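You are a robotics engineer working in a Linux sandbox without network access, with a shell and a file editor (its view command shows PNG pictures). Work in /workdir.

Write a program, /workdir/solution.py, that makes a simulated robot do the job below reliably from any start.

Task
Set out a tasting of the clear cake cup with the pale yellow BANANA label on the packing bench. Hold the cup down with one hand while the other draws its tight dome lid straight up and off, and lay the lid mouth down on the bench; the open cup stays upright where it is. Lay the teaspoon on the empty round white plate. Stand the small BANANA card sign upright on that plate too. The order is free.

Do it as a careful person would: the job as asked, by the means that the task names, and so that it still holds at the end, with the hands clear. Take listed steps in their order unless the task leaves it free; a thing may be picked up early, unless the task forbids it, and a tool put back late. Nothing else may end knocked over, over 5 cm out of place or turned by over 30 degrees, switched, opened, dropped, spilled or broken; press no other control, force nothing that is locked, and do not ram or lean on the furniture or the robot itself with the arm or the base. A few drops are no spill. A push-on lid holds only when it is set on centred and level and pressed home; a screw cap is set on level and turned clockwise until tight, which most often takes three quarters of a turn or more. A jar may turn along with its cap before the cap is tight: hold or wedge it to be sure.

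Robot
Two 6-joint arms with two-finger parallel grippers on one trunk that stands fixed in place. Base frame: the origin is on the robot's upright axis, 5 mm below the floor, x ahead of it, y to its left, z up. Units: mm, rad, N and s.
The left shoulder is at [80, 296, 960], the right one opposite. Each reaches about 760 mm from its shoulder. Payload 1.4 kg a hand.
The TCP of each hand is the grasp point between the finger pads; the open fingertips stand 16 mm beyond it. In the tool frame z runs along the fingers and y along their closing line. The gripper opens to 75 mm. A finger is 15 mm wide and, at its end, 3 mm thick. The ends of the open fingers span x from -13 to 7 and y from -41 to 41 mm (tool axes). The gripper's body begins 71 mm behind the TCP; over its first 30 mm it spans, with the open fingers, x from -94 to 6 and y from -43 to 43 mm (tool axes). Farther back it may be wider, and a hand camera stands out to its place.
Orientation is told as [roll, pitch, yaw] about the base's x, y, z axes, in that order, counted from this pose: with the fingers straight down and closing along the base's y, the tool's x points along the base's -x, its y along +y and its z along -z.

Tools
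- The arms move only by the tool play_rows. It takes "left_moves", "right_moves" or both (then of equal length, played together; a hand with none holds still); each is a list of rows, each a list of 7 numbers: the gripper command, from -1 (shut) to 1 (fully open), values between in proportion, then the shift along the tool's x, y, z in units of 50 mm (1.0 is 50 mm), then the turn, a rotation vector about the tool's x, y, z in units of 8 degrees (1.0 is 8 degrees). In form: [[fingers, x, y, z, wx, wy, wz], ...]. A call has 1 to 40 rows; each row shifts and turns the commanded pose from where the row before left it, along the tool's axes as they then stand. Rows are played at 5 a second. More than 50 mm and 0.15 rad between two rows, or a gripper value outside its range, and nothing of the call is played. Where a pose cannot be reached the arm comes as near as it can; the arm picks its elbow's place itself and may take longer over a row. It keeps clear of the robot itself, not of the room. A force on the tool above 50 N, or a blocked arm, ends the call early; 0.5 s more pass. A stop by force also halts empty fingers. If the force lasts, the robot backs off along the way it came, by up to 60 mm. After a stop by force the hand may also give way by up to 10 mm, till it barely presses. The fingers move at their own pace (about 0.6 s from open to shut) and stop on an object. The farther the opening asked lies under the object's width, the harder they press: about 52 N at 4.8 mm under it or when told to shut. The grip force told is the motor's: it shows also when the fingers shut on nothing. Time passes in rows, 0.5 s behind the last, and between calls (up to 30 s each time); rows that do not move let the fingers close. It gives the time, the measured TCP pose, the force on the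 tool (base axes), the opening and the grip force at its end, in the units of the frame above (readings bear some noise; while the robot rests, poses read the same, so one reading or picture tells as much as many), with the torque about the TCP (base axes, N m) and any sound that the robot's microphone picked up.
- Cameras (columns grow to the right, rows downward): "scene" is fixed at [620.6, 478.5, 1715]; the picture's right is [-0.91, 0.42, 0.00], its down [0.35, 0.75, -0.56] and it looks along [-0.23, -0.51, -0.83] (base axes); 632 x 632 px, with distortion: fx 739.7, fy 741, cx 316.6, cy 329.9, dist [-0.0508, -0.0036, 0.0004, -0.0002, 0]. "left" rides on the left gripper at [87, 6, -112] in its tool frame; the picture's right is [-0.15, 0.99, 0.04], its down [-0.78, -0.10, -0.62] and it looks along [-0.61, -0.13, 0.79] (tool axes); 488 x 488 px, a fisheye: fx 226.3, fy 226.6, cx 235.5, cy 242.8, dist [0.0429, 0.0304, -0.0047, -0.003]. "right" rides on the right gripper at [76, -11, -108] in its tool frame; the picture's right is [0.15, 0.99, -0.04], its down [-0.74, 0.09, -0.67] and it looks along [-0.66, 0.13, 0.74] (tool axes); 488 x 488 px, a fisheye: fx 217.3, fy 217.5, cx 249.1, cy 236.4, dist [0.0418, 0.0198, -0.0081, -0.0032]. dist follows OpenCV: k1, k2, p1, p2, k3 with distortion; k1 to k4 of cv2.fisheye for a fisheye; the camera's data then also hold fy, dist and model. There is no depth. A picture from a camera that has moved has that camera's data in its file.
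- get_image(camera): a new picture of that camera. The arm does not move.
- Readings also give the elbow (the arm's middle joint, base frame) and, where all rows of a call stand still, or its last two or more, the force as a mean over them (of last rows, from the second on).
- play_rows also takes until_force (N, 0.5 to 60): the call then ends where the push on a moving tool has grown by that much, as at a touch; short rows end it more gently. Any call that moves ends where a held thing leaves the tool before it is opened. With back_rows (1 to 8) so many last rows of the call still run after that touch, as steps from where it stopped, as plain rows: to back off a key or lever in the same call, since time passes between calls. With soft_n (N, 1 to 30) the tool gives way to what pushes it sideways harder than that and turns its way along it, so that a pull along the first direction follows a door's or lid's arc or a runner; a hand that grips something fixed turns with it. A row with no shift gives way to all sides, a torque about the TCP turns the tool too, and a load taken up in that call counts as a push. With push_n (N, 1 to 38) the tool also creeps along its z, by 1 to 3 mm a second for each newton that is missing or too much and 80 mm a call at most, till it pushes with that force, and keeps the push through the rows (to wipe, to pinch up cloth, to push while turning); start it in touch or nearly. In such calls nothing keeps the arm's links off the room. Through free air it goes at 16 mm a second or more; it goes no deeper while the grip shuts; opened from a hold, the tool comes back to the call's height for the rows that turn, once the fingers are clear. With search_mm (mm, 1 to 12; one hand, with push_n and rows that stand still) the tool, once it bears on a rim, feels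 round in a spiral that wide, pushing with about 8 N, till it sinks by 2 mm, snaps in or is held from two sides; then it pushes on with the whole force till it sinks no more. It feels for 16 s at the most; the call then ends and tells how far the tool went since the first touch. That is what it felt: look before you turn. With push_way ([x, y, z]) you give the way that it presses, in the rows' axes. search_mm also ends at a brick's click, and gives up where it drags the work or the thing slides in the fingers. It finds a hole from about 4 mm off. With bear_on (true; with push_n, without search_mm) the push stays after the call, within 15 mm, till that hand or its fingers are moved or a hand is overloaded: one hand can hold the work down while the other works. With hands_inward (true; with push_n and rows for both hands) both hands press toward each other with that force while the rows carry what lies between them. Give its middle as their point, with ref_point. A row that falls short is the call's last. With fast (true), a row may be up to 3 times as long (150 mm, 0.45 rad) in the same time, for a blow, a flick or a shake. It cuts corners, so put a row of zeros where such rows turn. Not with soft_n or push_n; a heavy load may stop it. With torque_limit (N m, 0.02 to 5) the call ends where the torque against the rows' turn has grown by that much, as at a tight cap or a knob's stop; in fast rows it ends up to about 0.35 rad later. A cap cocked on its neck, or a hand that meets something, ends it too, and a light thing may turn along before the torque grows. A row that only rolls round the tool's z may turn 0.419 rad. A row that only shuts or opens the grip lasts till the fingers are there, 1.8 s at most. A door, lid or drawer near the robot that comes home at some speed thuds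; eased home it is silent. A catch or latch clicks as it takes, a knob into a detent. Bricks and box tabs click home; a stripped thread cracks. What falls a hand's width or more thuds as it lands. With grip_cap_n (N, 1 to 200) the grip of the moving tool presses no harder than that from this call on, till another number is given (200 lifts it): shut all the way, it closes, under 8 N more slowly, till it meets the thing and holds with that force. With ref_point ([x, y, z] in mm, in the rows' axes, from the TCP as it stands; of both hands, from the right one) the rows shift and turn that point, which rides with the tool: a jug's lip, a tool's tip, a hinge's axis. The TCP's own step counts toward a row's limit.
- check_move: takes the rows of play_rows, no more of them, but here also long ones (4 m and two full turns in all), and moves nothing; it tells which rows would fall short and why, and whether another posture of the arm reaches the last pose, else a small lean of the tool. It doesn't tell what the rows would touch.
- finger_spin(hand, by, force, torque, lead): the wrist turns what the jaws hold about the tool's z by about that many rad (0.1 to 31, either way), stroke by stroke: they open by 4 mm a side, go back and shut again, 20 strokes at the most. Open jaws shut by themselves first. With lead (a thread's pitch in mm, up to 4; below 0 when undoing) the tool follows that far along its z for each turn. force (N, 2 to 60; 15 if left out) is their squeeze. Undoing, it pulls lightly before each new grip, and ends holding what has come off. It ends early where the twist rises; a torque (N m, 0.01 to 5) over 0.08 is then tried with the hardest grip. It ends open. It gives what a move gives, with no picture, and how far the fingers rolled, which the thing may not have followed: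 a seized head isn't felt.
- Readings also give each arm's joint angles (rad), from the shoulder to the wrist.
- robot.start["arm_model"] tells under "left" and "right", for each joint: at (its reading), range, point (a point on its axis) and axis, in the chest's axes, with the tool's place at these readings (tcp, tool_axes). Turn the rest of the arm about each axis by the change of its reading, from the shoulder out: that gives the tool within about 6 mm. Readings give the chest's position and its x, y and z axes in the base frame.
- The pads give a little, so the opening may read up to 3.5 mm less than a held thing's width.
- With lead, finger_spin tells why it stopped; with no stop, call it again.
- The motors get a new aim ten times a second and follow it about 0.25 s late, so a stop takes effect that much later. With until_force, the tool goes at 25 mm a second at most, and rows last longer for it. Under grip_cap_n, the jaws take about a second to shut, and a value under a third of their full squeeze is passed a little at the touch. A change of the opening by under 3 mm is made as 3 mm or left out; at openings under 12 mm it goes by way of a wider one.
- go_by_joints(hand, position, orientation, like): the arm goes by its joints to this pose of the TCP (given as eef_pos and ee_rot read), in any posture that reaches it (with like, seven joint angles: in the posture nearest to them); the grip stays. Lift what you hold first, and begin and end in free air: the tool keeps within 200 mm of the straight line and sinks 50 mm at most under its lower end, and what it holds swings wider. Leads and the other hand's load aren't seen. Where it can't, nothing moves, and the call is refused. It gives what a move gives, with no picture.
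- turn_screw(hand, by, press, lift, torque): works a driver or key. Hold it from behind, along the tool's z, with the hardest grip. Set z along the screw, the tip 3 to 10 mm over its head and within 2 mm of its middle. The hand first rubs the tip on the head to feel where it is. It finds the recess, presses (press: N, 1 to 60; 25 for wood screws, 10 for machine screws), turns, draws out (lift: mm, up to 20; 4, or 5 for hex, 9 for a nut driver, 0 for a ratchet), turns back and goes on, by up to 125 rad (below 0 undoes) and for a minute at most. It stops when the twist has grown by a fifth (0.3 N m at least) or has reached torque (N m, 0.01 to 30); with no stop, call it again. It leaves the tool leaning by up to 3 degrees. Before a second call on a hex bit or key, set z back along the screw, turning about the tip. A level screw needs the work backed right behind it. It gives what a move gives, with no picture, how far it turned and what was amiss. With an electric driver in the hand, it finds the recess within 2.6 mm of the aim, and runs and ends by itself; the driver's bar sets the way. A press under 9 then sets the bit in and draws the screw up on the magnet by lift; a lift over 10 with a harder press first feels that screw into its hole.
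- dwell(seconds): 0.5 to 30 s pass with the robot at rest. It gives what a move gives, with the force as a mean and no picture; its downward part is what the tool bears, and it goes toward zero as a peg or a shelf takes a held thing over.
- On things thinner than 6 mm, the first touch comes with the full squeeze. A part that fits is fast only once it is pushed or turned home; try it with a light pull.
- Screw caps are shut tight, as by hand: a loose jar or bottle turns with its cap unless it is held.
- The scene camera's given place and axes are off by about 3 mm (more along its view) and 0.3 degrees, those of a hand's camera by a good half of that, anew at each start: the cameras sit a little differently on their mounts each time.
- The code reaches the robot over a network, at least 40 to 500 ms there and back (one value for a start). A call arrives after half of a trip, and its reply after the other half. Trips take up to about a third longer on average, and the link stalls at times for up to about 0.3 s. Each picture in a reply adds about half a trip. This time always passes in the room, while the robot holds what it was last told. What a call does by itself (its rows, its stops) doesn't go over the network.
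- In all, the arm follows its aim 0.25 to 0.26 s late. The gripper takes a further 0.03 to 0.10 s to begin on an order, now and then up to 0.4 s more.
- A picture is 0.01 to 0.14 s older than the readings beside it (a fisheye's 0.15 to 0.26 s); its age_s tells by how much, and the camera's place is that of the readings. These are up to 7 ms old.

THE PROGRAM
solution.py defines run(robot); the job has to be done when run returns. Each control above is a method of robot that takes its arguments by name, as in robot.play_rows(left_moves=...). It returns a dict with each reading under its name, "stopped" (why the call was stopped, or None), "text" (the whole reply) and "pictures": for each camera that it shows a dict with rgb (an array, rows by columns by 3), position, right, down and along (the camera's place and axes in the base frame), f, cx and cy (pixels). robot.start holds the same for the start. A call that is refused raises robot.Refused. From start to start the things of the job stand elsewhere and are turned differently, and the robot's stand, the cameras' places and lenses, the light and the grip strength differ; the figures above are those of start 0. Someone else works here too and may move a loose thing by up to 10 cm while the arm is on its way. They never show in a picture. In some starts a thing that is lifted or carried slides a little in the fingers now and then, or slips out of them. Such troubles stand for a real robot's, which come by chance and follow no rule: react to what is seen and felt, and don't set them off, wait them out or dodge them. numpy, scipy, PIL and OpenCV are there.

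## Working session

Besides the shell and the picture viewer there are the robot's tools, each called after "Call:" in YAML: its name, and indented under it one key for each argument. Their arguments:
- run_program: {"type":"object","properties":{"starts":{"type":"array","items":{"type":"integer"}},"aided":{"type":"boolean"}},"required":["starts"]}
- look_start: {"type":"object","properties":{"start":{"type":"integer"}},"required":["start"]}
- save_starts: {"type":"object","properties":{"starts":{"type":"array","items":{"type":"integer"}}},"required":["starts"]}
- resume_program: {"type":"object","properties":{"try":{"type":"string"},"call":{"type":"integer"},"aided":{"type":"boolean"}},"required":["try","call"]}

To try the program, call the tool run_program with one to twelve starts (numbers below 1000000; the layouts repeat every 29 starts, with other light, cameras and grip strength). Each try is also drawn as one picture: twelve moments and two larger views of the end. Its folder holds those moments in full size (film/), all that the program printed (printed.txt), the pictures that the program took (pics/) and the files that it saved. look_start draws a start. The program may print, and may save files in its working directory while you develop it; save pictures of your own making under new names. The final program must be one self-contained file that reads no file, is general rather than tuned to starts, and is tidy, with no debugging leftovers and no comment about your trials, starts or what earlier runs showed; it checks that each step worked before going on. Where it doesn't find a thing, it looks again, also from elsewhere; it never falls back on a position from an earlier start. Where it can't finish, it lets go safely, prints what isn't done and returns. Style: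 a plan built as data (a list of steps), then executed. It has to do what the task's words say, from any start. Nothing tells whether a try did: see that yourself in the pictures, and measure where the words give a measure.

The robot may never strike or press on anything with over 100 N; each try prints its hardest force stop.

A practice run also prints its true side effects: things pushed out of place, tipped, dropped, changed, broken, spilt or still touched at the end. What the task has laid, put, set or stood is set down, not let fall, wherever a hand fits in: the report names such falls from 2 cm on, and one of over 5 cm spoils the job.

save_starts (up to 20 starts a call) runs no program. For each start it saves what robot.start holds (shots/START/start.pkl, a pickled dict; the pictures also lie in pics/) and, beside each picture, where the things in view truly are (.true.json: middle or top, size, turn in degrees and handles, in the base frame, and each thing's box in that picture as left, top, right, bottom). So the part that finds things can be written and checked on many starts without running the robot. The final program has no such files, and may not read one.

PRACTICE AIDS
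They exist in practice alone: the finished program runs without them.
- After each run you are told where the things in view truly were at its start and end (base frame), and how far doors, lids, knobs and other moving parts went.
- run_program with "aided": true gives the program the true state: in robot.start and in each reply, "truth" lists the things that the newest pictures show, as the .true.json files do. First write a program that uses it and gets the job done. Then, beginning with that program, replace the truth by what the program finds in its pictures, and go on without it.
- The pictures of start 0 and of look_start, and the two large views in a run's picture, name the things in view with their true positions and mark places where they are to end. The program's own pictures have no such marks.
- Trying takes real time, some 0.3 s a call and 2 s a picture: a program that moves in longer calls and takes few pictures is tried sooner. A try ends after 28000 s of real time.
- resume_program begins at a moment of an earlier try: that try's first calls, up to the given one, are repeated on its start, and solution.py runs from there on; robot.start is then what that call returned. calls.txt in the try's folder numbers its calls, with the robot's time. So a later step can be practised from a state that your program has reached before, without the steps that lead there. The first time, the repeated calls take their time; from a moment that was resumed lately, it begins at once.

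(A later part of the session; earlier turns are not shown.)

Call:
run_program:
  starts: [7,23,118,119,122,132,138,140]
  aided: true

```text
start 7: the program ran to its end; ended at 299 s after 186 calls; force stops 0; side effects: none; picture: runs/051_start7/film.png
truly, at the start (base frame, mm): banana cake cup middle [511.0, 146.0, 938.0], turned -79.0 degrees; teaspoon middle [409.0, 35.0, 917.0], turned 135.0 degrees; side plate middle [460.0, -155.0, 920.0], turned 89.0 degrees; banana sign middle [514.0, -306.0, 935.0], turned -132.0 degrees; banana dome lid middle [511.0, 146.0, 984.0], turned -79.0 degrees; small banana cake middle [511.0, 146.0, 944.0], turned -51.0 degrees; carrot dome lid middle [595.0, -594.0, 984.0], turned -57.0 degrees; small carrot cake middle [595.0, -594.0, 944.0], turned -130.0 degrees; carrot cake cup middle [595.0, -594.0, 938.0], turned -57.0 degrees
truly, at the end (base frame, mm): banana cake cup middle [515.0, 128.0, 938.0], turned -77.0 degrees; teaspoon middle [466.0, -121.0, 927.0], turned 174.0 degrees; side plate middle [460.0, -163.0, 920.0], turned 89.0 degrees; banana sign middle [481.0, -170.0, 941.0], turned -177.0 degrees; banana dome lid middle [509.0, 134.0, 984.0], turned -72.0 degrees; small banana cake middle [515.0, 129.0, 944.0], turned -48.0 degrees; spare silk sunflower middle [682.0, -376.0, 960.0], turned 89.0 degrees; cream jug middle [648.0, -198.0, 960.0], turned -138.0 degrees; bud pot middle [679.0, -376.0, 936.0], turned 89.0 degrees; carrot dome lid middle [595.0, -594.0, 984.0], turned -57.0 degrees; small carrot cake middle [595.0, -594.0, 944.0], turned -130.0 degrees; carrot cake cup middle [595.0, -594.0, 938.0], turned -57.0 degrees; microwave door middle [768.0, 214.0,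 1051.0], turned to 0.0 degrees (shut 0.0, open 100.0); glass of glaze middle [668.0, -82.0, 952.0], turned 67.0 degrees
truly, parts that move: microwave door turns from 0 (shut) to 100 (open) degrees: 0 at the start, 0 to 0 on the way, 0 at the end; microwave power dial turns from 0 (shut) to 180 (open) degrees: 180 at the start, 180 to 180 on the way, 180 at the end; microwave timer dial turns from 0 (shut) to 300 (open) degrees: 0 at the start, 0 to 0 on the way, 0 at the end; left bench cupboard door turns from 0 (shut) to 108 (open) degrees: 0 at the start, 0 to 0 on the way, 0 at the end; stand mixer beater turns from 0 (shut) to 180 (open) degrees: 0 at the start, 0 to 0 on the way, 0 at the end; microwave turntable turns from 0 (shut) to 90 (open) degrees: 0 at the start, 0 to 0 on the way, 0 at the end

start 23: the program ran to its end; ended at 504 s after 368 calls; force stops 0; side effects: none; picture: runs/051_start23/film.png
truly, at the start (base frame, mm): banana cake cup middle [510.0, 287.0, 927.0], turned -90.0 degrees; teaspoon middle [513.0, 144.0, 906.0], turned 143.0 degrees; side plate middle [492.0, -77.0, 909.0], turned 121.0 degrees; banana sign middle [523.0, -272.0, 924.0], turned 163.0 degrees; small banana cake middle [510.0, 287.0, 933.0], turned -62.0 degrees; banana dome lid middle [510.0, 287.0, 974.0], turned -90.0 degrees; glass of glaze middle [642.0, 93.0, 941.0], turned 146.0 degrees; left bench cupboard door middle [390.0, 172.0, 509.0], turned to 0.0 degrees (shut 0.0, open 108.0); right bench cupboard door middle [447.0, -391.0, 509.0], turned to 0.0 degrees (shut 0.0, open 108.0); spare silk sunflower middle [754.0, -262.0, 950.0], turned 96.0 degrees; bud pot middle [752.0, -263.0, 925.0], turned 96.0 degrees
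truly, at the end (base frame, mm): banana cake cup middle [516.0, 283.0, 927.0], turned -92.0 degrees; teaspoon middle [501.0, -38.0, 914.0], turned 177.0 degrees; side plate middle [494.0, -75.0, 909.0], turned 121.0 degrees; banana sign middle [504.0, -89.0, 930.0], turned -171.0 degrees; banana dome lid middle [505.0, 289.0, 974.0], turned -94.0 degrees; small banana cake middle [515.0, 283.0, 933.0], turned -63.0 degrees; spare silk sunflower middle [754.0, -262.0, 950.0], turned 96.0 degrees; microwave door middle [775.0, 334.0, 1040.0], turned to 0.0 degrees (shut 0.0, open 100.0); glass of glaze middle [642.0, 93.0, 941.0], turned 146.0 degrees; bud pot middle [752.0, -263.0, 925.0], turned 96.0 degrees
truly, parts that move: left bench cupboard door turns from 0 (shut) to 108 (open) degrees: 0 at the start, 0 to 0 on the way, 0 at the end; right bench cupboard door turns from 0 (shut) to 108 (open) degrees: 0 at the start, 0 to 0 on the way, 0 at the end; microwave door turns from 0 (shut) to 100 (open) degrees: 0 at the start, 0 to 0 on the way, 0 at the end; microwave power dial turns from 0 (shut) to 180 (open) degrees: 180 at the start, 180 to 180 on the way, 180 at the end; microwave timer dial turns from 0 (shut) to 300 (open) degrees: 0 at the start, 0 to 0 on the way, 0 at the end; microwave turntable turns from 0 (shut) to 90 (open) degrees: 0 at the start, 0 to 0 on the way, 0 at the end; stand mixer beater turns from 0 (shut) to 180 (open) degrees: 0 at the start, 0 to 0 on the way, 0 at the end

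start 118: the program ran to its end; ended at 388 s after 253 calls; force stops 0; side effects: none; picture: runs/051_start118/film.png
truly, at the start (base frame, mm): banana cake cup middle [551.0, 234.0, 919.0], turned -87.0 degrees; teaspoon middle [553.0, 118.0, 898.0], turned 5.0 degrees; side plate middle [495.0, -54.0, 901.0], turned 11.0 degrees; banana sign middle [556.0, -291.0, 916.0], turned 32.0 degrees; small banana cake middle [551.0, 234.0, 925.0], turned -59.0 degrees; banana dome lid middle [551.0, 234.0, 966.0], turned -87.0 degrees; right bench cupboard door middle [405.0, -398.0, 501.0], turned to 0.0 degrees (shut 0.0, open 108.0); spare silk sunflower middle [725.0, -303.0, 942.0], turned 89.0 degrees; bud pot middle [722.0, -303.0, 917.0], turned 90.0 degrees; left bench cupboard door middle [410.0, 169.0, 501.0], turned to 0.0 degrees (shut 0.0, open 108.0); cream jug middle [683.0, -131.0, 941.0], turned 129.0 degrees; glass of glaze middle [661.0, 70.0, 934.0], turned 116.0 degrees
truly, at the end (base frame, mm): banana cake cup middle [555.0, 212.0, 919.0], turned -95.0 degrees; teaspoon middle [480.0, -9.0, 905.0], turned 29.0 degrees; side plate middle [490.0, -32.0, 901.0], turned 14.0 degrees; banana sign middle [510.0, -50.0, 922.0], turned 21.0 degrees; small banana cake middle [555.0, 213.0, 925.0], turned -63.0 degrees; banana dome lid middle [560.0, -437.0, 910.0], turned -173.0 degrees; spare silk sunflower middle [725.0, -303.0, 942.0], turned 89.0 degrees; carrot dome lid middle [721.0, -478.0, 966.0], turned -66.0 degrees; bud pot middle [722.0, -303.0, 917.0], turned 90.0 degrees; cream jug middle [683.0, -131.0, 941.0], turned 129.0 degrees; small carrot cake middle [721.0, -478.0, 925.0], turned -139.0 degrees;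 carrot cake cup middle [721.0, -478.0, 919.0], turned -66.0 degrees; glass of glaze middle [661.0, 70.0, 934.0], turned 116.0 degrees; microwave door middle [810.0, 287.0, 1032.0], turned to 0.0 degrees (shut 0.0, open 100.0)
truly, parts that move: right bench cupboard door turns from 0 (shut) to 108 (open) degrees: 0 at the start, 0 to 0 on the way, 0 at the end; left bench cupboard door turns from 0 (shut) to 108 (open) degrees: 0 at the start, 0 to 0 on the way, 0 at the end; microwave door turns from 0 (shut) to 100 (open) degrees: 0 at the start, 0 to 0 on the way, 0 at the end; microwave power dial turns from 0 (shut) to 180 (open) degrees: 180 at the start, 180 to 180 on the way, 180 at the end; microwave timer dial turns from 0 (shut) to 300 (open) degrees: 0 at the start, 0 to 0 on the way, 0 at the end; microwave turntable turns from 0 (shut) to 90 (open) degrees: 0 at the start, 0 to 0 on the way, 0 at the end; stand mixer head turns from 0 (shut) to 50 (open) degrees: -0 at the start, -0 to -0 on the way, -0 at the end; cake turntable turns from 0 (shut) to 360 (open) degrees: 0 at the start, 0 to 0 on the way, 0 at the end

start 119: the program ran to its end; ended at 379 s after 291 calls; force stops 0; side effects: none; picture: runs/051_start119/film.png
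truly, at the start (base frame, mm): banana cake cup middle [537.0, 323.0, 937.0], turned -76.0 degrees; teaspoon middle [521.0, 182.0, 916.0], turned -145.0 degrees; side plate middle [511.0, -54.0, 919.0], turned 92.0 degrees; banana sign middle [503.0, -332.0, 933.0], turned 92.0 degrees; small banana cake middle [537.0, 323.0, 943.0], turned -48.0 degrees; banana dome lid middle [537.0, 323.0, 983.0], turned -76.0 degrees; left bench cupboard door middle [414.0, 216.0, 519.0], turned to 0.0 degrees (shut 0.0, open 108.0); right bench cupboard door middle [455.0, -349.0, 519.0], turned to 0.0 degrees (shut 0.0, open 108.0); glass of glaze middle [670.0, 105.0, 951.0], turned 122.0 degrees
truly, at the end (base frame, mm): banana cake cup middle [540.0, 319.0, 937.0], turned -75.0 degrees; teaspoon middle [516.0, -20.0, 924.0], turned 178.0 degrees; side plate middle [512.0, -54.0, 919.0], turned 93.0 degrees; banana sign middle [513.0, -75.0, 939.0], turned -177.0 degrees; small banana cake middle [540.0, 318.0, 943.0], turned -48.0 degrees; banana dome lid middle [488.0, 169.0, 927.0], turned -41.0 degrees; glass of glaze middle [670.0, 105.0, 951.0], turned 122.0 degrees; spare silk sunflower middle [766.0, -229.0, 960.0], turned 94.0 degrees; microwave door middle [804.0, 366.0, 1050.0], turned to 0.0 degrees (shut 0.0, open 100.0); carrot dome lid middle [789.0, -415.0, 983.0], turned -35.0 degrees; bud pot middle [763.0, -229.0, 935.0], turned 94.0 degrees
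truly, parts that move: left bench cupboard door turns from 0 (shut) to 108 (open) degrees: 0 at the start, 0 to 0 on the way, 0 at the end; right bench cupboard door turns from 0 (shut) to 108 (open) degrees: 0 at the start, 0 to 0 on the way, 0 at the end; microwave door turns from 0 (shut) to 100 (open) degrees: 0 at the start, 0 to 0 on the way, 0 at the end; microwave power dial turns from 0 (shut) to 180 (open) degrees: 180 at the start, 180 to 180 on the way, 180 at the end; microwave timer dial turns from 0 (shut) to 300 (open) degrees: 0 at the start, 0 to 0 on the way, 0 at the end; microwave turntable turns from 0 (shut) to 90 (open) degrees: 0 at the start, 0 to 0 on the way, 0 at the end

start 122: the program ran to its end; ended at 291 s after 197 calls; force stops 0; side effects: none; picture: runs/051_start122/film.png
truly, at the start (base frame, mm): banana cake cup middle [592.0, 240.0, 934.0], turned -69.0 degrees; teaspoon middle [525.0, 67.0, 913.0], turned -30.0 degrees; side plate middle [549.0, -160.0, 916.0], turned 89.0 degrees; banana sign middle [641.0, -328.0, 931.0], turned 128.0 degrees; small banana cake middle [592.0, 240.0, 940.0], turned -41.0 degrees; banana dome lid middle [592.0, 240.0, 981.0], turned -69.0 degrees; cream jug middle [747.0, -124.0, 956.0], turned 164.0 degrees; right bench cupboard door middle [529.0, -414.0, 516.0], turned to 0.0 degrees (shut 0.0, open 108.0); carrot cake cup middle [785.0, -490.0, 934.0], turned -132.0 degrees; bud pot middle [831.0, -279.0, 932.0], turned 97.0 degrees; spare silk sunflower middle [834.0, -278.0, 957.0], turned 97.0 degrees; small carrot cake middle [785.0, -490.0, 940.0], turned 155.0 degrees; left bench cupboard door middle [461.0, 148.0, 516.0], turned to 0.0 degrees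 (shut 0.0, open 108.0); carrot dome lid middle [785.0, -490.0, 981.0], turned -132.0 degrees
truly, at the end (base frame, mm): banana cake cup middle [570.0, 232.0, 934.0], turned -63.0 degrees; teaspoon middle [538.0, -197.0, 922.0], turned -11.0 degrees; side plate middle [550.0, -162.0, 916.0], turned 91.0 degrees; banana sign middle [556.0, -141.0, 937.0], turned -180.0 degrees; small banana cake middle [569.0, 232.0, 940.0], turned -35.0 degrees; banana dome lid middle [591.0, 39.0, 925.0], turned -141.0 degrees
truly, parts that move: right bench cupboard door turns from 0 (shut) to 108 (open) degrees: 0 at the start, 0 to 0 on the way, 0 at the end; left bench cupboard door turns from 0 (shut) to 108 (open) degrees: 0 at the start, 0 to 0 on the way, 0 at the end; microwave power dial turns from 0 (shut) to 180 (open) degrees: 180 at the start, 180 to 180 on the way, 180 at the end; microwave timer dial turns from 0 (shut) to 300 (open) degrees: 0 at the start, 0 to 0 on the way, 0 at the end; microwave door turns from 0 (shut) to 100 (open) degrees: 0 at the start, 0 to 0 on the way, 0 at the end; microwave turntable turns from 0 (shut) to 90 (open) degrees: 0 at the start, 0 to 0 on the way, 0 at the end

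start 132: the program ran to its end; ended at 484 s after 310 calls; force stops 0; side effects: none; picture: runs/051_start132/film.png
truly, at the start (base frame, mm): banana cake cup middle [644.0, 302.0, 932.0], turned -88.0 degrees; teaspoon middle [549.0, 245.0, 911.0], turned 136.0 degrees; side plate middle [630.0, -79.0, 914.0], turned 0.0 degrees; banana sign middle [619.0, -272.0, 929.0], turned 159.0 degrees; small banana cake middle [644.0, 302.0, 938.0], turned -60.0 degrees; banana dome lid middle [644.0, 302.0, 979.0], turned -88.0 degrees; left bench cupboard door middle [532.0, 239.0, 514.0], turned to 0.0 degrees (shut 0.0, open 108.0); right bench cupboard door middle [566.0, -326.0, 514.0], turned to 0.0 degrees (shut 0.0, open 108.0)
truly, at the end (base frame, mm): banana cake cup middle [654.0, 295.0, 932.0], turned -82.0 degrees; teaspoon middle [627.0, -111.0, 919.0], turned 172.0 degrees; side plate middle [630.0, -79.0, 914.0], turned 0.0 degrees; banana sign middle [648.0, -53.0, 935.0], turned 168.0 degrees; small banana cake middle [654.0, 294.0, 938.0], turned -54.0 degrees; banana dome lid middle [648.0, 137.0, 923.0], turned -40.0 degrees
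truly, parts that move: left bench cupboard door turns from 0 (shut) to 108 (open) degrees: 0 at the start, 0 to 0 on the way, 0 at the end; right bench cupboard door turns from 0 (shut) to 108 (open) degrees: 0 at the start, 0 to 0 on the way, 0 at the end; microwave power dial turns from 0 (shut) to 180 (open) degrees: 180 at the start, 180 to 180 on the way, 180 at the end; microwave door turns from 0 (shut) to 100 (open) degrees: 0 at the start, 0 to 0 on the way, 0 at the end; microwave timer dial turns from 0 (shut) to 300 (open) degrees: 0 at the start, 0 to 0 on the way, 0 at the end

start 138: the program ran to its end; ended at 281 s after 183 calls; force stops 0; side effects: none; picture: runs/051_start138/film.png
truly, at the start (base frame, mm): banana cake cup middle [524.0, 137.0, 934.0], turned -78.0 degrees; teaspoon middle [431.0, -20.0, 913.0], turned -139.0 degrees; side plate middle [469.0, -172.0, 916.0], turned 98.0 degrees; banana sign middle [451.0, -317.0, 930.0], turned -11.0 degrees; banana dome lid middle [524.0, 137.0, 981.0], turned -78.0 degrees; small banana cake middle [524.0, 137.0, 940.0], turned -50.0 degrees; carrot dome lid middle [599.0, -618.0, 981.0], turned -153.0 degrees; small carrot cake middle [599.0, -618.0, 940.0], turned 134.0 degrees; carrot cake cup middle [599.0, -618.0, 934.0], turned -153.0 degrees; spare silk sunflower middle [663.0, -411.0, 957.0], turned 85.0 degrees; bud pot middle [660.0, -411.0, 932.0], turned 85.0 degrees
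truly, at the end (base frame, mm): banana cake cup middle [531.0, 132.0, 934.0], turned -76.0 degrees; teaspoon middle [468.0, -134.0, 922.0], turned -177.0 degrees; side plate middle [471.0, -171.0, 916.0], turned 97.0 degrees; banana sign middle [471.0, -186.0, 937.0], turned 14.0 degrees; small banana cake middle [531.0, 132.0, 940.0], turned -46.0 degrees; spare silk sunflower middle [663.0, -411.0, 957.0], turned 85.0 degrees; cream jug middle [655.0, -250.0, 956.0], turned 152.0 degrees; bud pot middle [660.0, -411.0, 932.0], turned 85.0 degrees; banana dome lid middle [429.0, 21.0, 924.0], turned -110.0 degrees; carrot dome lid middle [599.0, -618.0, 981.0], turned -153.0 degrees; small carrot cake middle [599.0, -618.0, 940.0], turned 134.0 degrees; carrot cake cup middle [599.0, -618.0, 934.0], turned -153.0 degrees; microwave door middle [790.0, 172.0, 1047.0], turned to 0.0 degrees (shut 0.0, open 100.0)
truly, parts that move: microwave door turns from 0 (shut) to 100 (open) degrees: 0 at the start, 0 to 0 on the way, 0 at the end; microwave power dial turns from 0 (shut) to 180 (open) degrees: 180 at the start, 180 to 180 on the way, 180 at the end; microwave timer dial turns from 0 (shut) to 300 (open) degrees: 0 at the start, 0 to 0 on the way, 0 at the end; left bench cupboard door turns from 0 (shut) to 108 (open) degrees: 0 at the start, 0 to 0 on the way, 0 at the end; microwave turntable turns from 0 (shut) to 90 (open) degrees: 0 at the start, 0 to 0 on the way, 0 at the end

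start 140: the program ran to its end; ended at 335 s after 211 calls; force stops 0; side effects: none; picture: runs/051_start140/film.png
truly, at the start (base frame, mm): banana cake cup middle [609.0, 214.0, 922.0], turned -106.0 degrees; teaspoon middle [503.0, 142.0, 901.0], turned -69.0 degrees; side plate middle [556.0, -138.0, 904.0], turned -18.0 degrees; banana sign middle [536.0, -321.0, 920.0], turned -175.0 degrees; small banana cake middle [609.0, 214.0, 929.0], turned -78.0 degrees; banana dome lid middle [609.0, 214.0, 969.0], turned -106.0 degrees; right bench cupboard door middle [429.0, -414.0, 505.0], turned to 0.0 degrees (shut 0.0, open 108.0); left bench cupboard door middle [484.0, 150.0, 505.0], turned to 0.0 degrees (shut 0.0, open 108.0); cream jug middle [723.0, -212.0, 944.0], turned -130.0 degrees; glass of glaze middle [747.0, 30.0, 937.0], turned 105.0 degrees; spare silk sunflower middle [756.0, -347.0, 945.0], turned 84.0 degrees; bud pot middle [753.0, -347.0, 920.0], turned 84.0 degrees
truly, at the end (base frame, mm): banana cake cup middle [592.0, 203.0, 922.0], turned -99.0 degrees; teaspoon middle [565.0, -100.0, 910.0], turned 179.0 degrees; side plate middle [559.0, -133.0, 904.0], turned -18.0 degrees; banana sign middle [562.0, -145.0, 926.0], turned -170.0 degrees; small banana cake middle [591.0, 204.0, 929.0], turned -72.0 degrees; spare silk sunflower middle [756.0, -347.0, 945.0], turned 84.0 degrees; banana dome lid middle [564.0, 46.0, 913.0], turned -119.0 degrees; cream jug middle [723.0, -212.0, 944.0], turned -130.0 degrees; bud pot middle [753.0, -347.0, 920.0], turned 84.0 degrees
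truly, parts that move: right bench cupboard door turns from 0 (shut) to 108 (open) degrees: 0 at the start, 0 to 0 on the way, 0 at the end; left bench cupboard door turns from 0 (shut) to 108 (open) degrees: 0 at the start, 0 to 0 on the way, 0 at the end; microwave power dial turns from 0 (shut) to 180 (open) degrees: 180 at the start, 180 to 180 on the way, 180 at the end; microwave timer dial turns from 0 (shut) to 300 (open) degrees: 0 at the start, 0 to 0 on the way, 0 at the end; microwave door turns from 0 (shut) to 100 (open) degrees: 0 at the start, 0 to 0 on the way, 0 at the end
```

```bash
cd /workdir && python3 dev/r.py
```

```text
118[2]: T11 spoon l c36 d60; >> the teaspoon is not where it was.; T27 spoon l c43 d55; rel w2.7 t92; !100 None; >> a move was stopped: stopped in row 2 (left hand): the hel; O134 l c24 s8 t-12 (2,-6); L3.0 P6.5 w 64.6 54.7 pop; (4,-22); T210 sign r c33 d61; rel w2.3 t3; S253{sign -4,-38 y1}; END (4,-22) 0,0,18,0,0
119[3]: T11 spoon l c25 d55; >> the plate is not where it was.; rel w5.9 t1; T66 spoon l c25 d55; >> the plate is not where it was.; rel w5.9 t3; T113 spoon l c25 d55; rel w6.0 t7; O171 r c56 s0 t0 (0,0); L16.5 P13.5 w 0.0 54.2 pop; (3,-4); T253 sign r c12 d59; rel w2.2 t2; END (3,-4) 0,0,13,0,0
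122[6]: T11 spoon r c63 d52; rel w2.2 t88; O95 l c50 s25 t9 (-28,-6); L3.0 P4.5 w 73.3 54.8 pop; (-22,-8); T154 sign r c38 d44; rel w2.2 t2; END (-22,-8) 0,0,13,0,0
132[16]: T11 spoon l c151 d55; rel w5.8 t18; T53 spoon r c84 d49; rel w5.5 t4; O133 r c70 s8 t12 (-2,-9); L14.0 P11.0 w 0.0 54.5 pop; (10,-7); T216 sign r c45 d48; >> the fingers missed the sign.; T240 sign r c49 d48; rel w2.3 t5; ?sign0.13; ?sign0.17; END (10,-7) 0,0,18,0,0
138[22]: T11 spoon r c15 d70; >> the teaspoon is not where it was.; T25 spoon r c13 d65; rel w6.1 t2; O72 l c0 s0 t0 (0,0); slip; L5.499999999999999 P8.5 w 62.6 54.0 pop; (7,-5); T148 sign r c42 d65; rel w2.2 t1; END (7,-5) 0,0,26,0,0
140[24]: T11 spoon r c101 d50; rel w2.5 t90; O91 l c36 s24 t6 (-24,2); L3.0 P8.5 w 66.0 54.2 pop; (-17,-11); T168 sign r c10 d61; rel w2.5 t1; END (-17,-11) 0,0,13,0,0
23[23]: T11 spoon l c25 d55; rel w2.2 t88; O52 l c5 s0 t0 (0,0); !83 None; slip; !90 None; slip; slip; slip; L16.0 P7.0 w 64.6 53.8; !104 None; (-5,1); >> the lid did not come off.; O126 l c15 s0 t-0 (-6,1); !148 None; !164 None; slip; slip; slip; slip; !193 None; slip; L14.833333333333332 P10.5 w 65.0 47.7; (5,-13); >> the lid did not come off.; O235 l c28 s11 t-9 (-2,-6); !262 None; slip; slip; L10.666666666666664 P12.5 w 64.0 44.2 pop; (6,-4); >> the lid has slipped out of the fingers.; ?cup0; ?cup0.17; ?cup0.11; S324{lid 46,16 y-7}; S324{cup 256,-842}; T324 sign r c5 d65; rel w2.6 t2; ?cup0.15; ?lid0; S368{sign -17,30 y0}; >> NOT done: lay the lid mouth down on the bench.; END (6,-4) 0,2,13,0,0
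7[7]: T11 spoon r c26 d65; rel w2.8 t91; O62 l c0 s0 t-0 (0,0); !108 None; slip; slip; !115 None; slip; L10.166666666666666 P7.5 w 64.0 47.2 pop; !119 None; (4,-18); >> the lid has slipped out of the fingers.; ?cup0; ?cup0.23; S150{lid 45,-29 y-1}; T150 sign r c31 d52; rel w2.5 t2; ?lid0; >> NOT done: lay the lid mouth down on the bench.; END (4,-18) 0,0,18,0,0
```

```bash
cd /workdir && sed -n 96,175p src/35_shapes.py; cat src/40_find.py; sed -n 60,118p src/30_fit.py; cat dev/m1.py dev/o4.py; cat dev/sol.py
```

```text
    margins = strips('green', -5.5, 5.5).min(0)
    contrast = np.clip(margins - strips('green', -9.5, 9.5).mean(0), -0.15, 0.15)
    lemon = np.maximum(strips('lemon', -5, -2, 2, 5), 0).mean(0)
    return np.average(np.maximum(margins, -0.15) + contrast + 2 * lemon, 1, frontal)


def turned_to_label(views, thing, pose):
    turns = np.arange(360)
    scores = sum(label_scores(view, thing.fit(view, pose, 6).pose, turns) for view in views if view.shows(pose.p))
    return pose @ upright((0, 0, 0), turns[np.argmax(scores)])


def label_colours(view, pose):
    return ramp(label_scores(view, pose, np.arange(0, 360, 4)).max(), 0.05, 0.25)


def cake_colours(view, pose):
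    return ramp(stands_out(view, 'warm', pose, lathe((15, 35), (30, 35)), 70), 0.1, 0.25)


def cup_colours(view, pose):
    return cake_colours(view, pose) * label_colours(view, pose)


def plate_colours(view, pose):
    light = view.at(view.layers['light'], pose.place(np.array([lathe((80, 15)), lathe((130, 0))])))
    return ramp(np.median(light[0] - light[1]), 0.03, 0.12)


def spoon_colours(view, pose):
    bowl = lathe((0.2, 8), (0.5, 8), (0.8, 8)) * (22.5, 14.2, 1) + (47, 0, 0)
    dark, bright = stands_out(view, 'light', pose, bowl, (15, 95))
    colourless = ramp(stands_out(view, 'warm', pose, bowl, 70), 0.3, 0.15)
    return ramp(dark, -0.2, -0.5) * ramp(bright - dark, 0.15, 0.45) * colourless


def sign_colours(view, pose):
    """From the front the card is yellow under a dark band; from behind it is plain. Its rim is light."""
    def field(*heights):
        x, z = combinations(np.arange(-36, 37, 8), heights)
        return vector(x, (z - 49) * np.tan(np.radians(SIGN_LEAN)), z)

    yellow = stands_out(view, 'warm', pose, field(8, 16, 24, 32), 65)
    body, band = stands_out(view, 'green', pose, field(8, 16, 24, 32), 65), stands_out(view, 'green', pose, field(39, 43), 30)
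    front = facing(pose.inverse().place(view.camera.p))
    if front > 0.3:
        return ramp(yellow, 0.03, 0.15) * ramp(body - band, 0.15, 0.4)
    plain = ramp(yellow, 0.25, 0.1) * ramp(band, -0.6, -0.3) if front < 0 else 1
    return plain * ramp(stands_out(view, 'light', pose, field(49), 25), -0.5, -0.1)


@dataclass(eq=False)
class Thing:
    name: str
    shape: Callable  # the edges that it shows to an eye, given in its own axes
    colours: Callable  # how well the colours in a view bear out a pose, from 0 to 1
    solid: np.ndarray
    sketch: list  # a few edges that look alike from every side
    yaws: np.ndarray
    least_quality: float

    def fit(self, view, pose, shift):
        return fit(view, self.shape, pose, shift, spin=6 if len(self.yaws) > 1 else 0.1)


CUP = Thing('banana cake cup', cup_edges, cup_colours, lathe((46, 0), (LID_RADIUS, 58), (46, 78), (28, LID_TOP)),
            [Edge(*around(lathe((54, 57))[::-1], 24), 'blue', 'step', 0.04, 1.0),
             Edge(*around(lathe((39, 35))[::-1], 24), 'warm', 'step', 0.1, 1.5)], np.zeros(1), 0.2)
OPEN_CUP = Thing('open cup', open_cup_edges, cake_colours, lathe((46, 0), (53, 56), (30, CAKE_TOP)), CUP.sketch, np.zeros(1), 0.2)
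LID = Thing('lid', lid_edges, label_colours, lathe((LID_RADIUS, 57), (46, 78), (28, LID_TOP)), CUP.sketch[:1], np.zeros(1), 0.2)
PLATE = Thing('plate', plate_edges, plate_colours, lathe((95, 0), (PLATE_RADIUS + 2, PLATE_HEIGHT)),
              [Edge(*around(PLATE_RIM[::-1], 16), 'light', 'step', 0.1, 1.0)], np.zeros(1), 0.45)
SPOON = Thing('teaspoon', spoon_edges, spoon_colours, SPOON_OUTLINE,
              [Edge(*around(SPOON_OUTLINE, 11), 'unlike', 'step', 0.2, 1.0)], np.arange(0, 360, 8), 0.2)
SIGN = Thing('sign', sign_edges, sign_colours, np.r_[SIGN_CARD, SIGN_FOOT],
             [Edge(*along(SIGN_CARD, 11), 'blue', 'ridge', 0.03, 1.0),
              Edge(*around(SIGN_BAND, 11), 'green', 'step', 0.15, 1.0)], np.arange(0, 360, 10), 0.2)


# ---------------------------------------------------------------- finding things in a picture

def confined(view, places):
    """A view cut down to the even surface on which most of these places lie, with its bare pixels and the others."""
    light = blur(np.log(cv2.medianBlur(view.rgb, 5).mean(-1) + 12), 1)
    even = (cv2.morphologyEx(light, cv2.MORPH_GRADIENT, disc(2)) < 0.085) & (view.unhidden > 0)
    count, regions = cv2.connectedComponents(cv2.erode(even.astype(np.uint8), disc(2)), connectivity=4)
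    hits = view.at(regions, places)
    sizes = np.bincount(hits, minlength=count) * (np.arange(count) > 0)
    shades = np.bincount(hits, view.at(light, places), count) / np.maximum(sizes, 1)
    alike = (sizes > 0.1 * sizes.max()) & (np.abs(shades - shades[np.argmax(sizes)]) < 0.25)
    view, bounds = copy(view), np.zeros_like(view.unhidden)
    view.bare = cv2.dilate(alike[regions].astype(np.float32), disc(3))
    if view.bare.any():
        cv2.fillConvexPoly(bounds, cv2.convexHull(cv2.findNonZero(view.bare)), 1)
    view.unhidden = view.unhidden * cv2.erode(bounds, disc(2))
    lines = cv2.morphologyEx(blur(view.layers['light'], 0.8), cv2.MORPH_GRADIENT, disc(1)) > 0.06
    view.foreground = np.argwhere(cv2.erode(view.unhidden, disc(3)) * (view.bare == 0) * lines)[:, ::-1]
    return view


def edge_maps(view, edge, tolerance):
    """For 16 directions of its normal: how well this kind of edge shows near each pixel, beyond the clutter there."""
    column, row = np.meshgrid(*[np.arange(-8.0, 9.0)] * 2)
    maps = []
    for x, y, _ in heading(np.arange(16) * 22.5):
        across, lengthwise = x * column + y * row, x * row - y * column
        bells = [np.exp(-0.5 * ((across - offset) / 0.7) ** 2 - 0.5 * (lengthwise / 3) ** 2)
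                 for offset in ((0, -3, 3) if edge.kind == 'ridge' else (-1.5, 1.5))]
        inside, *outside = [cv2.filter2D(view.layers[edge.layer], -1, bell / bell.sum()) for bell in bells]
        signal = (inside - np.max(outside, 0)) / edge.contrast
        signal = (signal if edge.kind == 'border' else np.maximum(signal, 0)) ** 2
        maps.append(cv2.dilate(signal / (1 + signal) * view.unhidden, disc(tolerance)))
    return np.array(maps) - 0.5 * blur(np.mean(maps, 0), 2 * tolerance)


def likely_poses(view, thing, places, calm):
    """For each yaw, the few distinct places at which the thing's sketch suits the picture best, with scores."""
    scores = np.zeros((len(thing.yaws), len(places)))
    slopes = np.moveaxis(view.pixels(places + np.eye(3)[:, None]) - view.pixels(places), 0, 1)
    for edge in thing.sketch:
        maps = edge_maps(view, edge, 3)
        for score, axes in zip(scores, turn('z', thing.yaws)):
            direction = np.round(azimuth(edge.tangents @ axes.T @ slopes) / 22.5 - 4).astype(int) % 16
            row, column = view.cells(places[:, None] + edge.points @ axes.T)
            score += edge.weight * calm * maps[direction, row, column].sum(1)
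    for score, yaw in zip(scores, thing.yaws):
        for _ in range(5):
            if score.max(initial=0) > 0:
                place = places[np.argmax(score)]
                yield score.max(), upright(place, yaw)
                score[norm(places - place) < 40] = 0


def trust(view, thing, pose):
    """Whether a pose has the thing's colours, and its outline covers the foreground near it; from 0 to 1."""
    corners = view.outline(pose.place(thing.solid))[:, 0]
    outward = unit(np.roll(corners, -1, 0) - corners)[:, ::-1] * (1, -1)
    near = view.foreground[np.all((view.foreground > corners.min(0) - 25) & (view.foreground < corners.max(0) + 25), 1)]
    outside = (near @ outward.T - np.sum(corners * outward, 1)).max(1)
    return thing.colours(view, pose) * (np.sum(outside < 4) + 20) / (np.sum(outside < 25) + 20)


def examine(view, thing, pose, shift):
    seen = thing.fit(view, pose, shift)
    return seen._replace(quality=seen.quality * trust(view, thing, seen.pose))


def search(view, thing, places):
    """Sightings of a thing that may stand at any of these places, the best first."""
    places = places[view.shows(places)]
    ring = view.cells(places[:, None] + lathe((75, 10))[::3])
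    calm = view.bare[ring].sum(1) / (view.unhidden[ring].sum(1) + 2)
    guesses = sorted(likely_poses(view, thing, places[calm > 0.25], np.minimum(calm[calm > 0.25], 1) ** 0.5),
                     key=lambda guess: -guess[0] * (trust(view, thing, guess[1]) + 0.1))
    return sorted((examine(view, thing, pose, 4) for _, pose in guesses[:10]), key=lambda seen: -seen.quality)
def widened(peaks, width):
    wide = peaks.copy()
    for k in range(1, min(int(2.5 * width) + 1, peaks.shape[1])):
        fade = np.exp(-0.5 * (k / width) ** 2)
        np.maximum(wide[:, k:], peaks[:, :-k] * fade, out=wide[:, k:])
        np.maximum(wide[:, :-k], peaks[:, k:] * fade, out=wide[:, :-k])
    wide[:, [0, -1]] = 0
    return wide


def pixel_spread(slopes, covariance):
    return np.median(np.sqrt(np.sum(slopes @ covariance * slopes, 1)))


def best_change(peaks, weights, slopes, covariance, penalty):
    """Cross-entropy search for the small change of pose that lays the most edge points on peaks."""
    dice = np.random.default_rng(0)
    mean, (count, length) = np.zeros(6), peaks.shape
    for _ in range(14):
        table = widened(peaks, max(1.4, 0.7 * pixel_spread(slopes, covariance)))
        trials = mean + dice.standard_normal((500, 6)) @ np.linalg.cholesky(covariance).T
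        trials[0] = mean
        columns = 2 * trials @ slopes.T + (length - 1) / 2
        support = sample(table, np.stack(np.broadcast_arrays(columns, np.arange(count)), -1))
        best = trials[np.argsort(penalty(trials) - support @ weights)[:50]]
        scatter = best - (0.6 * best.mean(0) + 0.4 * mean)
        mean, covariance = best.mean(0), scatter.T @ scatter / len(best) + 0.05 * covariance
    return mean, support[0] - table[:, [1, 2, -3, -2]].mean(1)


def fit(view, shape, pose, shift=7.0, lean=2.0, spin=6.0):
    """Refines a pose, known to about so many mm and degrees, on the edges that `shape(eye)` predicts."""
    sway = np.r_[np.cross(np.eye(3), pose.p - view.camera.p).T, np.eye(3)] * (0.04 if view.fisheye else 0.005)
    prior = np.diag(np.r_[shift, shift, min(shift, 7), np.radians([lean, lean, spin])] ** 2) + sway @ sway.T
    stiffness, total = np.linalg.inv(prior), np.zeros(6)

    def penalty(changes):
        return 0.5 * np.sum((changes + total) @ stiffness * (changes + total), 1)

    for narrowing in (1, 0.3, 0.12):
        edges = shape(pose.inverse().place(view.camera.p))
        owner = np.repeat(np.arange(len(edges)), [len(edge.points) for edge in edges])
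        points = pose.place(np.concatenate([edge.points for edge in edges]))
        tangents = np.concatenate([edge.tangents for edge in edges]) @ pose.R.T
        pixels = view.pixels(points)
        normals = unit(view.pixels(points + 0.1 * tangents) - pixels)[:, ::-1] * (1, -1)
        drift = np.sum((view.pixels(points + 0.1 * np.eye(3)[:, None]) - pixels) * normals, -1).T / 0.1
        slopes = np.c_[drift, np.cross(points - pose.p, drift)]
        span = int(np.clip(2.5 * narrowing * pixel_spread(slopes, prior), 8, 60))
        peaks = np.concatenate([edge_peaks(view, edges[k], pixels[owner == k], normals[owner == k], span)
                                for k in np.unique(owner)]).astype(np.float32)
        weights = np.array([edge.weight for edge in edges])[owner]
        change, support = best_change(peaks, weights, slopes, prior * narrowing ** 2, penalty)
        pose = Pose(pose.p + change[:3], from_rotvec(change[3:]) @ pose.R)
        total += change
    shown = sample(view.unhidden, pixels)
    quality = support @ weights / max(shown @ weights, 0.5 * weights.sum())
    parts = np.bincount(owner, support, len(edges)) / np.maximum(np.bincount(owner, shown, len(edges)), 6)
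    return Sighting(pose, quality, parts)
import os; os.environ['OMP_NUM_THREADS']=os.environ['OPENBLAS_NUM_THREADS']='1'
exec(open('/workdir/dev/sol.py').read())
def one(a):
    L=LOG(*a[:2]); k=[i for i,e in enumerate(L) if e['cam']=='scene' and e['tag']=='survey'][a[2] if len(a)>2 else 0]; es=L[k:k+3]; views=[V(e) for e in es]; t=es[2]['truth']
    t0=time.time(); bench=Bench(); line_up(views,bench); o=['%s'%(a[1:],)]
    off=NL in t and norm(tpose(t,NL).p-tpose(t,NC).p)>20
    for th,N in(*(((OPEN_CUP,NC),(LID,NL)) if off else ((CUP,NC),)),(SPOON,NS),(SIGN,NG)):
        S=sorted(sightings(views,bench,th),key=lambda x:-x.quality); T=tpose(t,N)
        ok=[norm((x.pose.p-T.p)[:2])<30 and(len(th.yaws)==1 or abs(wrap(x.pose.yaw-T.yaw))<18) for x in S]
        g=[x for x,k in zip(S,ok) if k]; b=[x for x,k in zip(S,ok) if not k]
        o.append((('%.2f e%d'%(g[0].quality,norm((g[0].pose.p-T.p)[:2]))) if g else 'NONE')+(' bad %.2f @%d'%(b[0].quality,norm((b[0].pose.p-T.p)[:2])) if b else '')+('' if ok[:1]==[True] else ' !!!'))
        if S: bench.poses[th]=S[0].pose
    print(' | '.join(o),'%.0fs'%(time.time()-t0),flush=True)
J=eval(sys.argv[1]); pmap(one,J)
exec(open('/workdir/dev/sol.py').read())
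ims=[]
for a in eval(sys.argv[1]):
    L=LOG(*a[:2]); k=[i for i,e in enumerate(L) if e['cam']=='scene' and e['tag']=='survey'][a[2] if len(a)>2 else 0]; es=L[k:k+3]; views=[V(e) for e in es]; t=es[2]['truth']
    bench=Bench(); line_up(views,bench)
    for v in views:
        s,_=stage(v,bench,False); im=v.rgb[...,::-1].astype(np.float32)*(0.45+0.55*s.unhidden[...,None]); im[...,1]+=35*s.bare*s.unhidden; im[s.foreground[:,1],s.foreground[:,0],2]+=90
        ims.append(cv2.resize(np.clip(im,0,255).astype(np.uint8),(420,420),interpolation=cv2.INTER_AREA))
mont(ims,3,'/workdir/dev/z.png')
import glob,sys,pickle,time,json
sys.path.insert(0,'/workdir/dev')
for _f in sorted(glob.glob('/workdir/src/[0-9]*.py')): exec(compile(open(_f).read(),_f,'exec'))
from truth import T as TR,S as ST
from mont import mont
np.set_printoptions(precision=1, suppress=True, linewidth=200)
NC,NL,NS,NP,NG='banana cake cup','banana dome lid','teaspoon','side plate','banana sign'
def tpose(t,n):
    x=t[n]; return upright(np.r_[x['centre'][:2],x['foot_top_z'][0]+(.5 if n==NC else -57 if n==NL else 0)],x['yaw']-(90 if n in(NC,NL) else 0))
def LOG(run,s): return pickle.load(open(glob.glob(f'/workdir/runs/{run}_start{s}')[0]+'/log.pkl','rb'))
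def rp(d,h): return Pose(d[h+'_eef_pos'],Rotation.from_euler('xyz',d[h+'_ee_rot']).as_matrix()@np.diag([-1,1,-1]))
def V(e):
    v=View(e['pic'])
    if e['cam']!='scene':
        for part in hand_parts(e['read'][e['cam']+'_width'])[:3]: v.hide(rp(e['read'],e['cam']).place(part))
    return v
def crop(v,p,mm,size=400,pts=None):
    c=v.pixels(p); r=max(8,int(mm*v.focal[0]/norm(p-v.camera.p))); S=size/(2*r)
    M=np.array([[S,0,size/2-S*c[0]],[0,S,size/2-S*c[1]]])
    im=cv2.warpAffine(v.rgb[...,::-1].copy(),M,(size,size),flags=cv2.INTER_CUBIC)
    if pts is not None:
        for u in (v.pixels(pts)-c)*S+size/2: cv2.circle(im,(int(round(u[0])),int(round(u[1]))),1,(0,0,255),-1)
    return im
def epts(v,shape,p): return p.place(np.concatenate([e.points for e in shape(p.inverse().place(v.camera.p))]))
def MOV(run,s): return pickle.load(open(f'/workdir/runs/{run}_start{s}/moves.pkl','rb'))
def V(e):
    v=View(e['pic'])
    for h in('left','right'):
        own=h==e['cam']
        for part in hand_parts(e['read'][h+'_width'])[:3 if own else None]: v.hide(rp(e['read'],h).place(part),3 if own else 8)
    return v
def say(*a): pass
def pmap(f,xs):
    import multiprocessing as mp
    cv2.setNumThreads(1)
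    with mp.Pool(2) as p: return p.map(f,xs,1)
def BENCH(run,s,k=0):
    L=LOG(run,s); i=[i for i,e in enumerate(L) if 'bench' in e][k]; views=[V(e) for e in L[i-2:i+1]]; b=Bench()
    P={th:Pose(*L[i]['bench'][th.name]) for th in (CUP,OPEN_CUP,LID,PLATE,SPOON,SIGN) if th.name in L[i]['bench']}
    b.poses=dict(P); b.level=P[PLATE].p[2]; line_up(views,b); b.poses=P; chart(views,b); return b
class FA:
    def __init__(s,side): s.side=side
class FB:
    left,right=arms=FA('left'),FA('right')
```

```bash
cd /workdir && cat dev/tr.py; python3 dev/tr.py "[('051',119,25,60),('051',119,80,100),('051',118,90,125),('051',132,216,232)]" 4 0.8; grep -v survey runs/051_start118/dbg.txt | cut -c1-150 | sed -n 4,12p
```

```text
# montage of tracked pictures: tr.py "[(run,start,n0,n1)]" [failed only]
exec(open('/workdir/dev/sol.py').read())
TH={t.name:t for t in (CUP,OPEN_CUP,LID,PLATE,SPOON,SIGN)}
ims=[];lab=[]
for run,s,a,b in eval(sys.argv[1]):
    for e in LOG(run,s):
        if a<=e['n']<=b and e['cam']!='scene' and e['tag']!='survey':
            v=V(e); im=v.rgb[...,::-1].copy(); im[v.unhidden==0]//=2
            for name,exp,got in e.get('tracks',[]):
                for P,c in((exp,(255,0,0)),(got,(0,0,255))):
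                    if P is not None:
                        for u in v.pixels(epts(v,TH[name].shape,Pose(*P))): cv2.circle(im,tuple(np.int32(u.round()).tolist()),1,c,-1)
            ims.append(im); lab.append('%d:%d'%(s,e['n']))
mont(ims,int(sys.argv[2]) if len(sys.argv)>2 else 3,'/workdir/dev/z.png',float(sys.argv[3]) if len(sys.argv)>3 else 0.85,lab)
     teaspoon 0.38
take 27 teaspoon left cost 43 dn 55 spot [492. -20. 904.] 0.0
  w 4.6
  release 70 2.7 teaspoon [492 -12 910] y10 t92
nudge 87 cup [551 234 919] y-87 t0
  at left [ 4.3 -1.   2.6] 34.0
   ! 100 2 (left hand): the held thing left the tool; th None
>> a move was stopped: stopped in row 2 (left hand): the held thing left 
nudge 115 cup [556 231 919] y-88 t0
```

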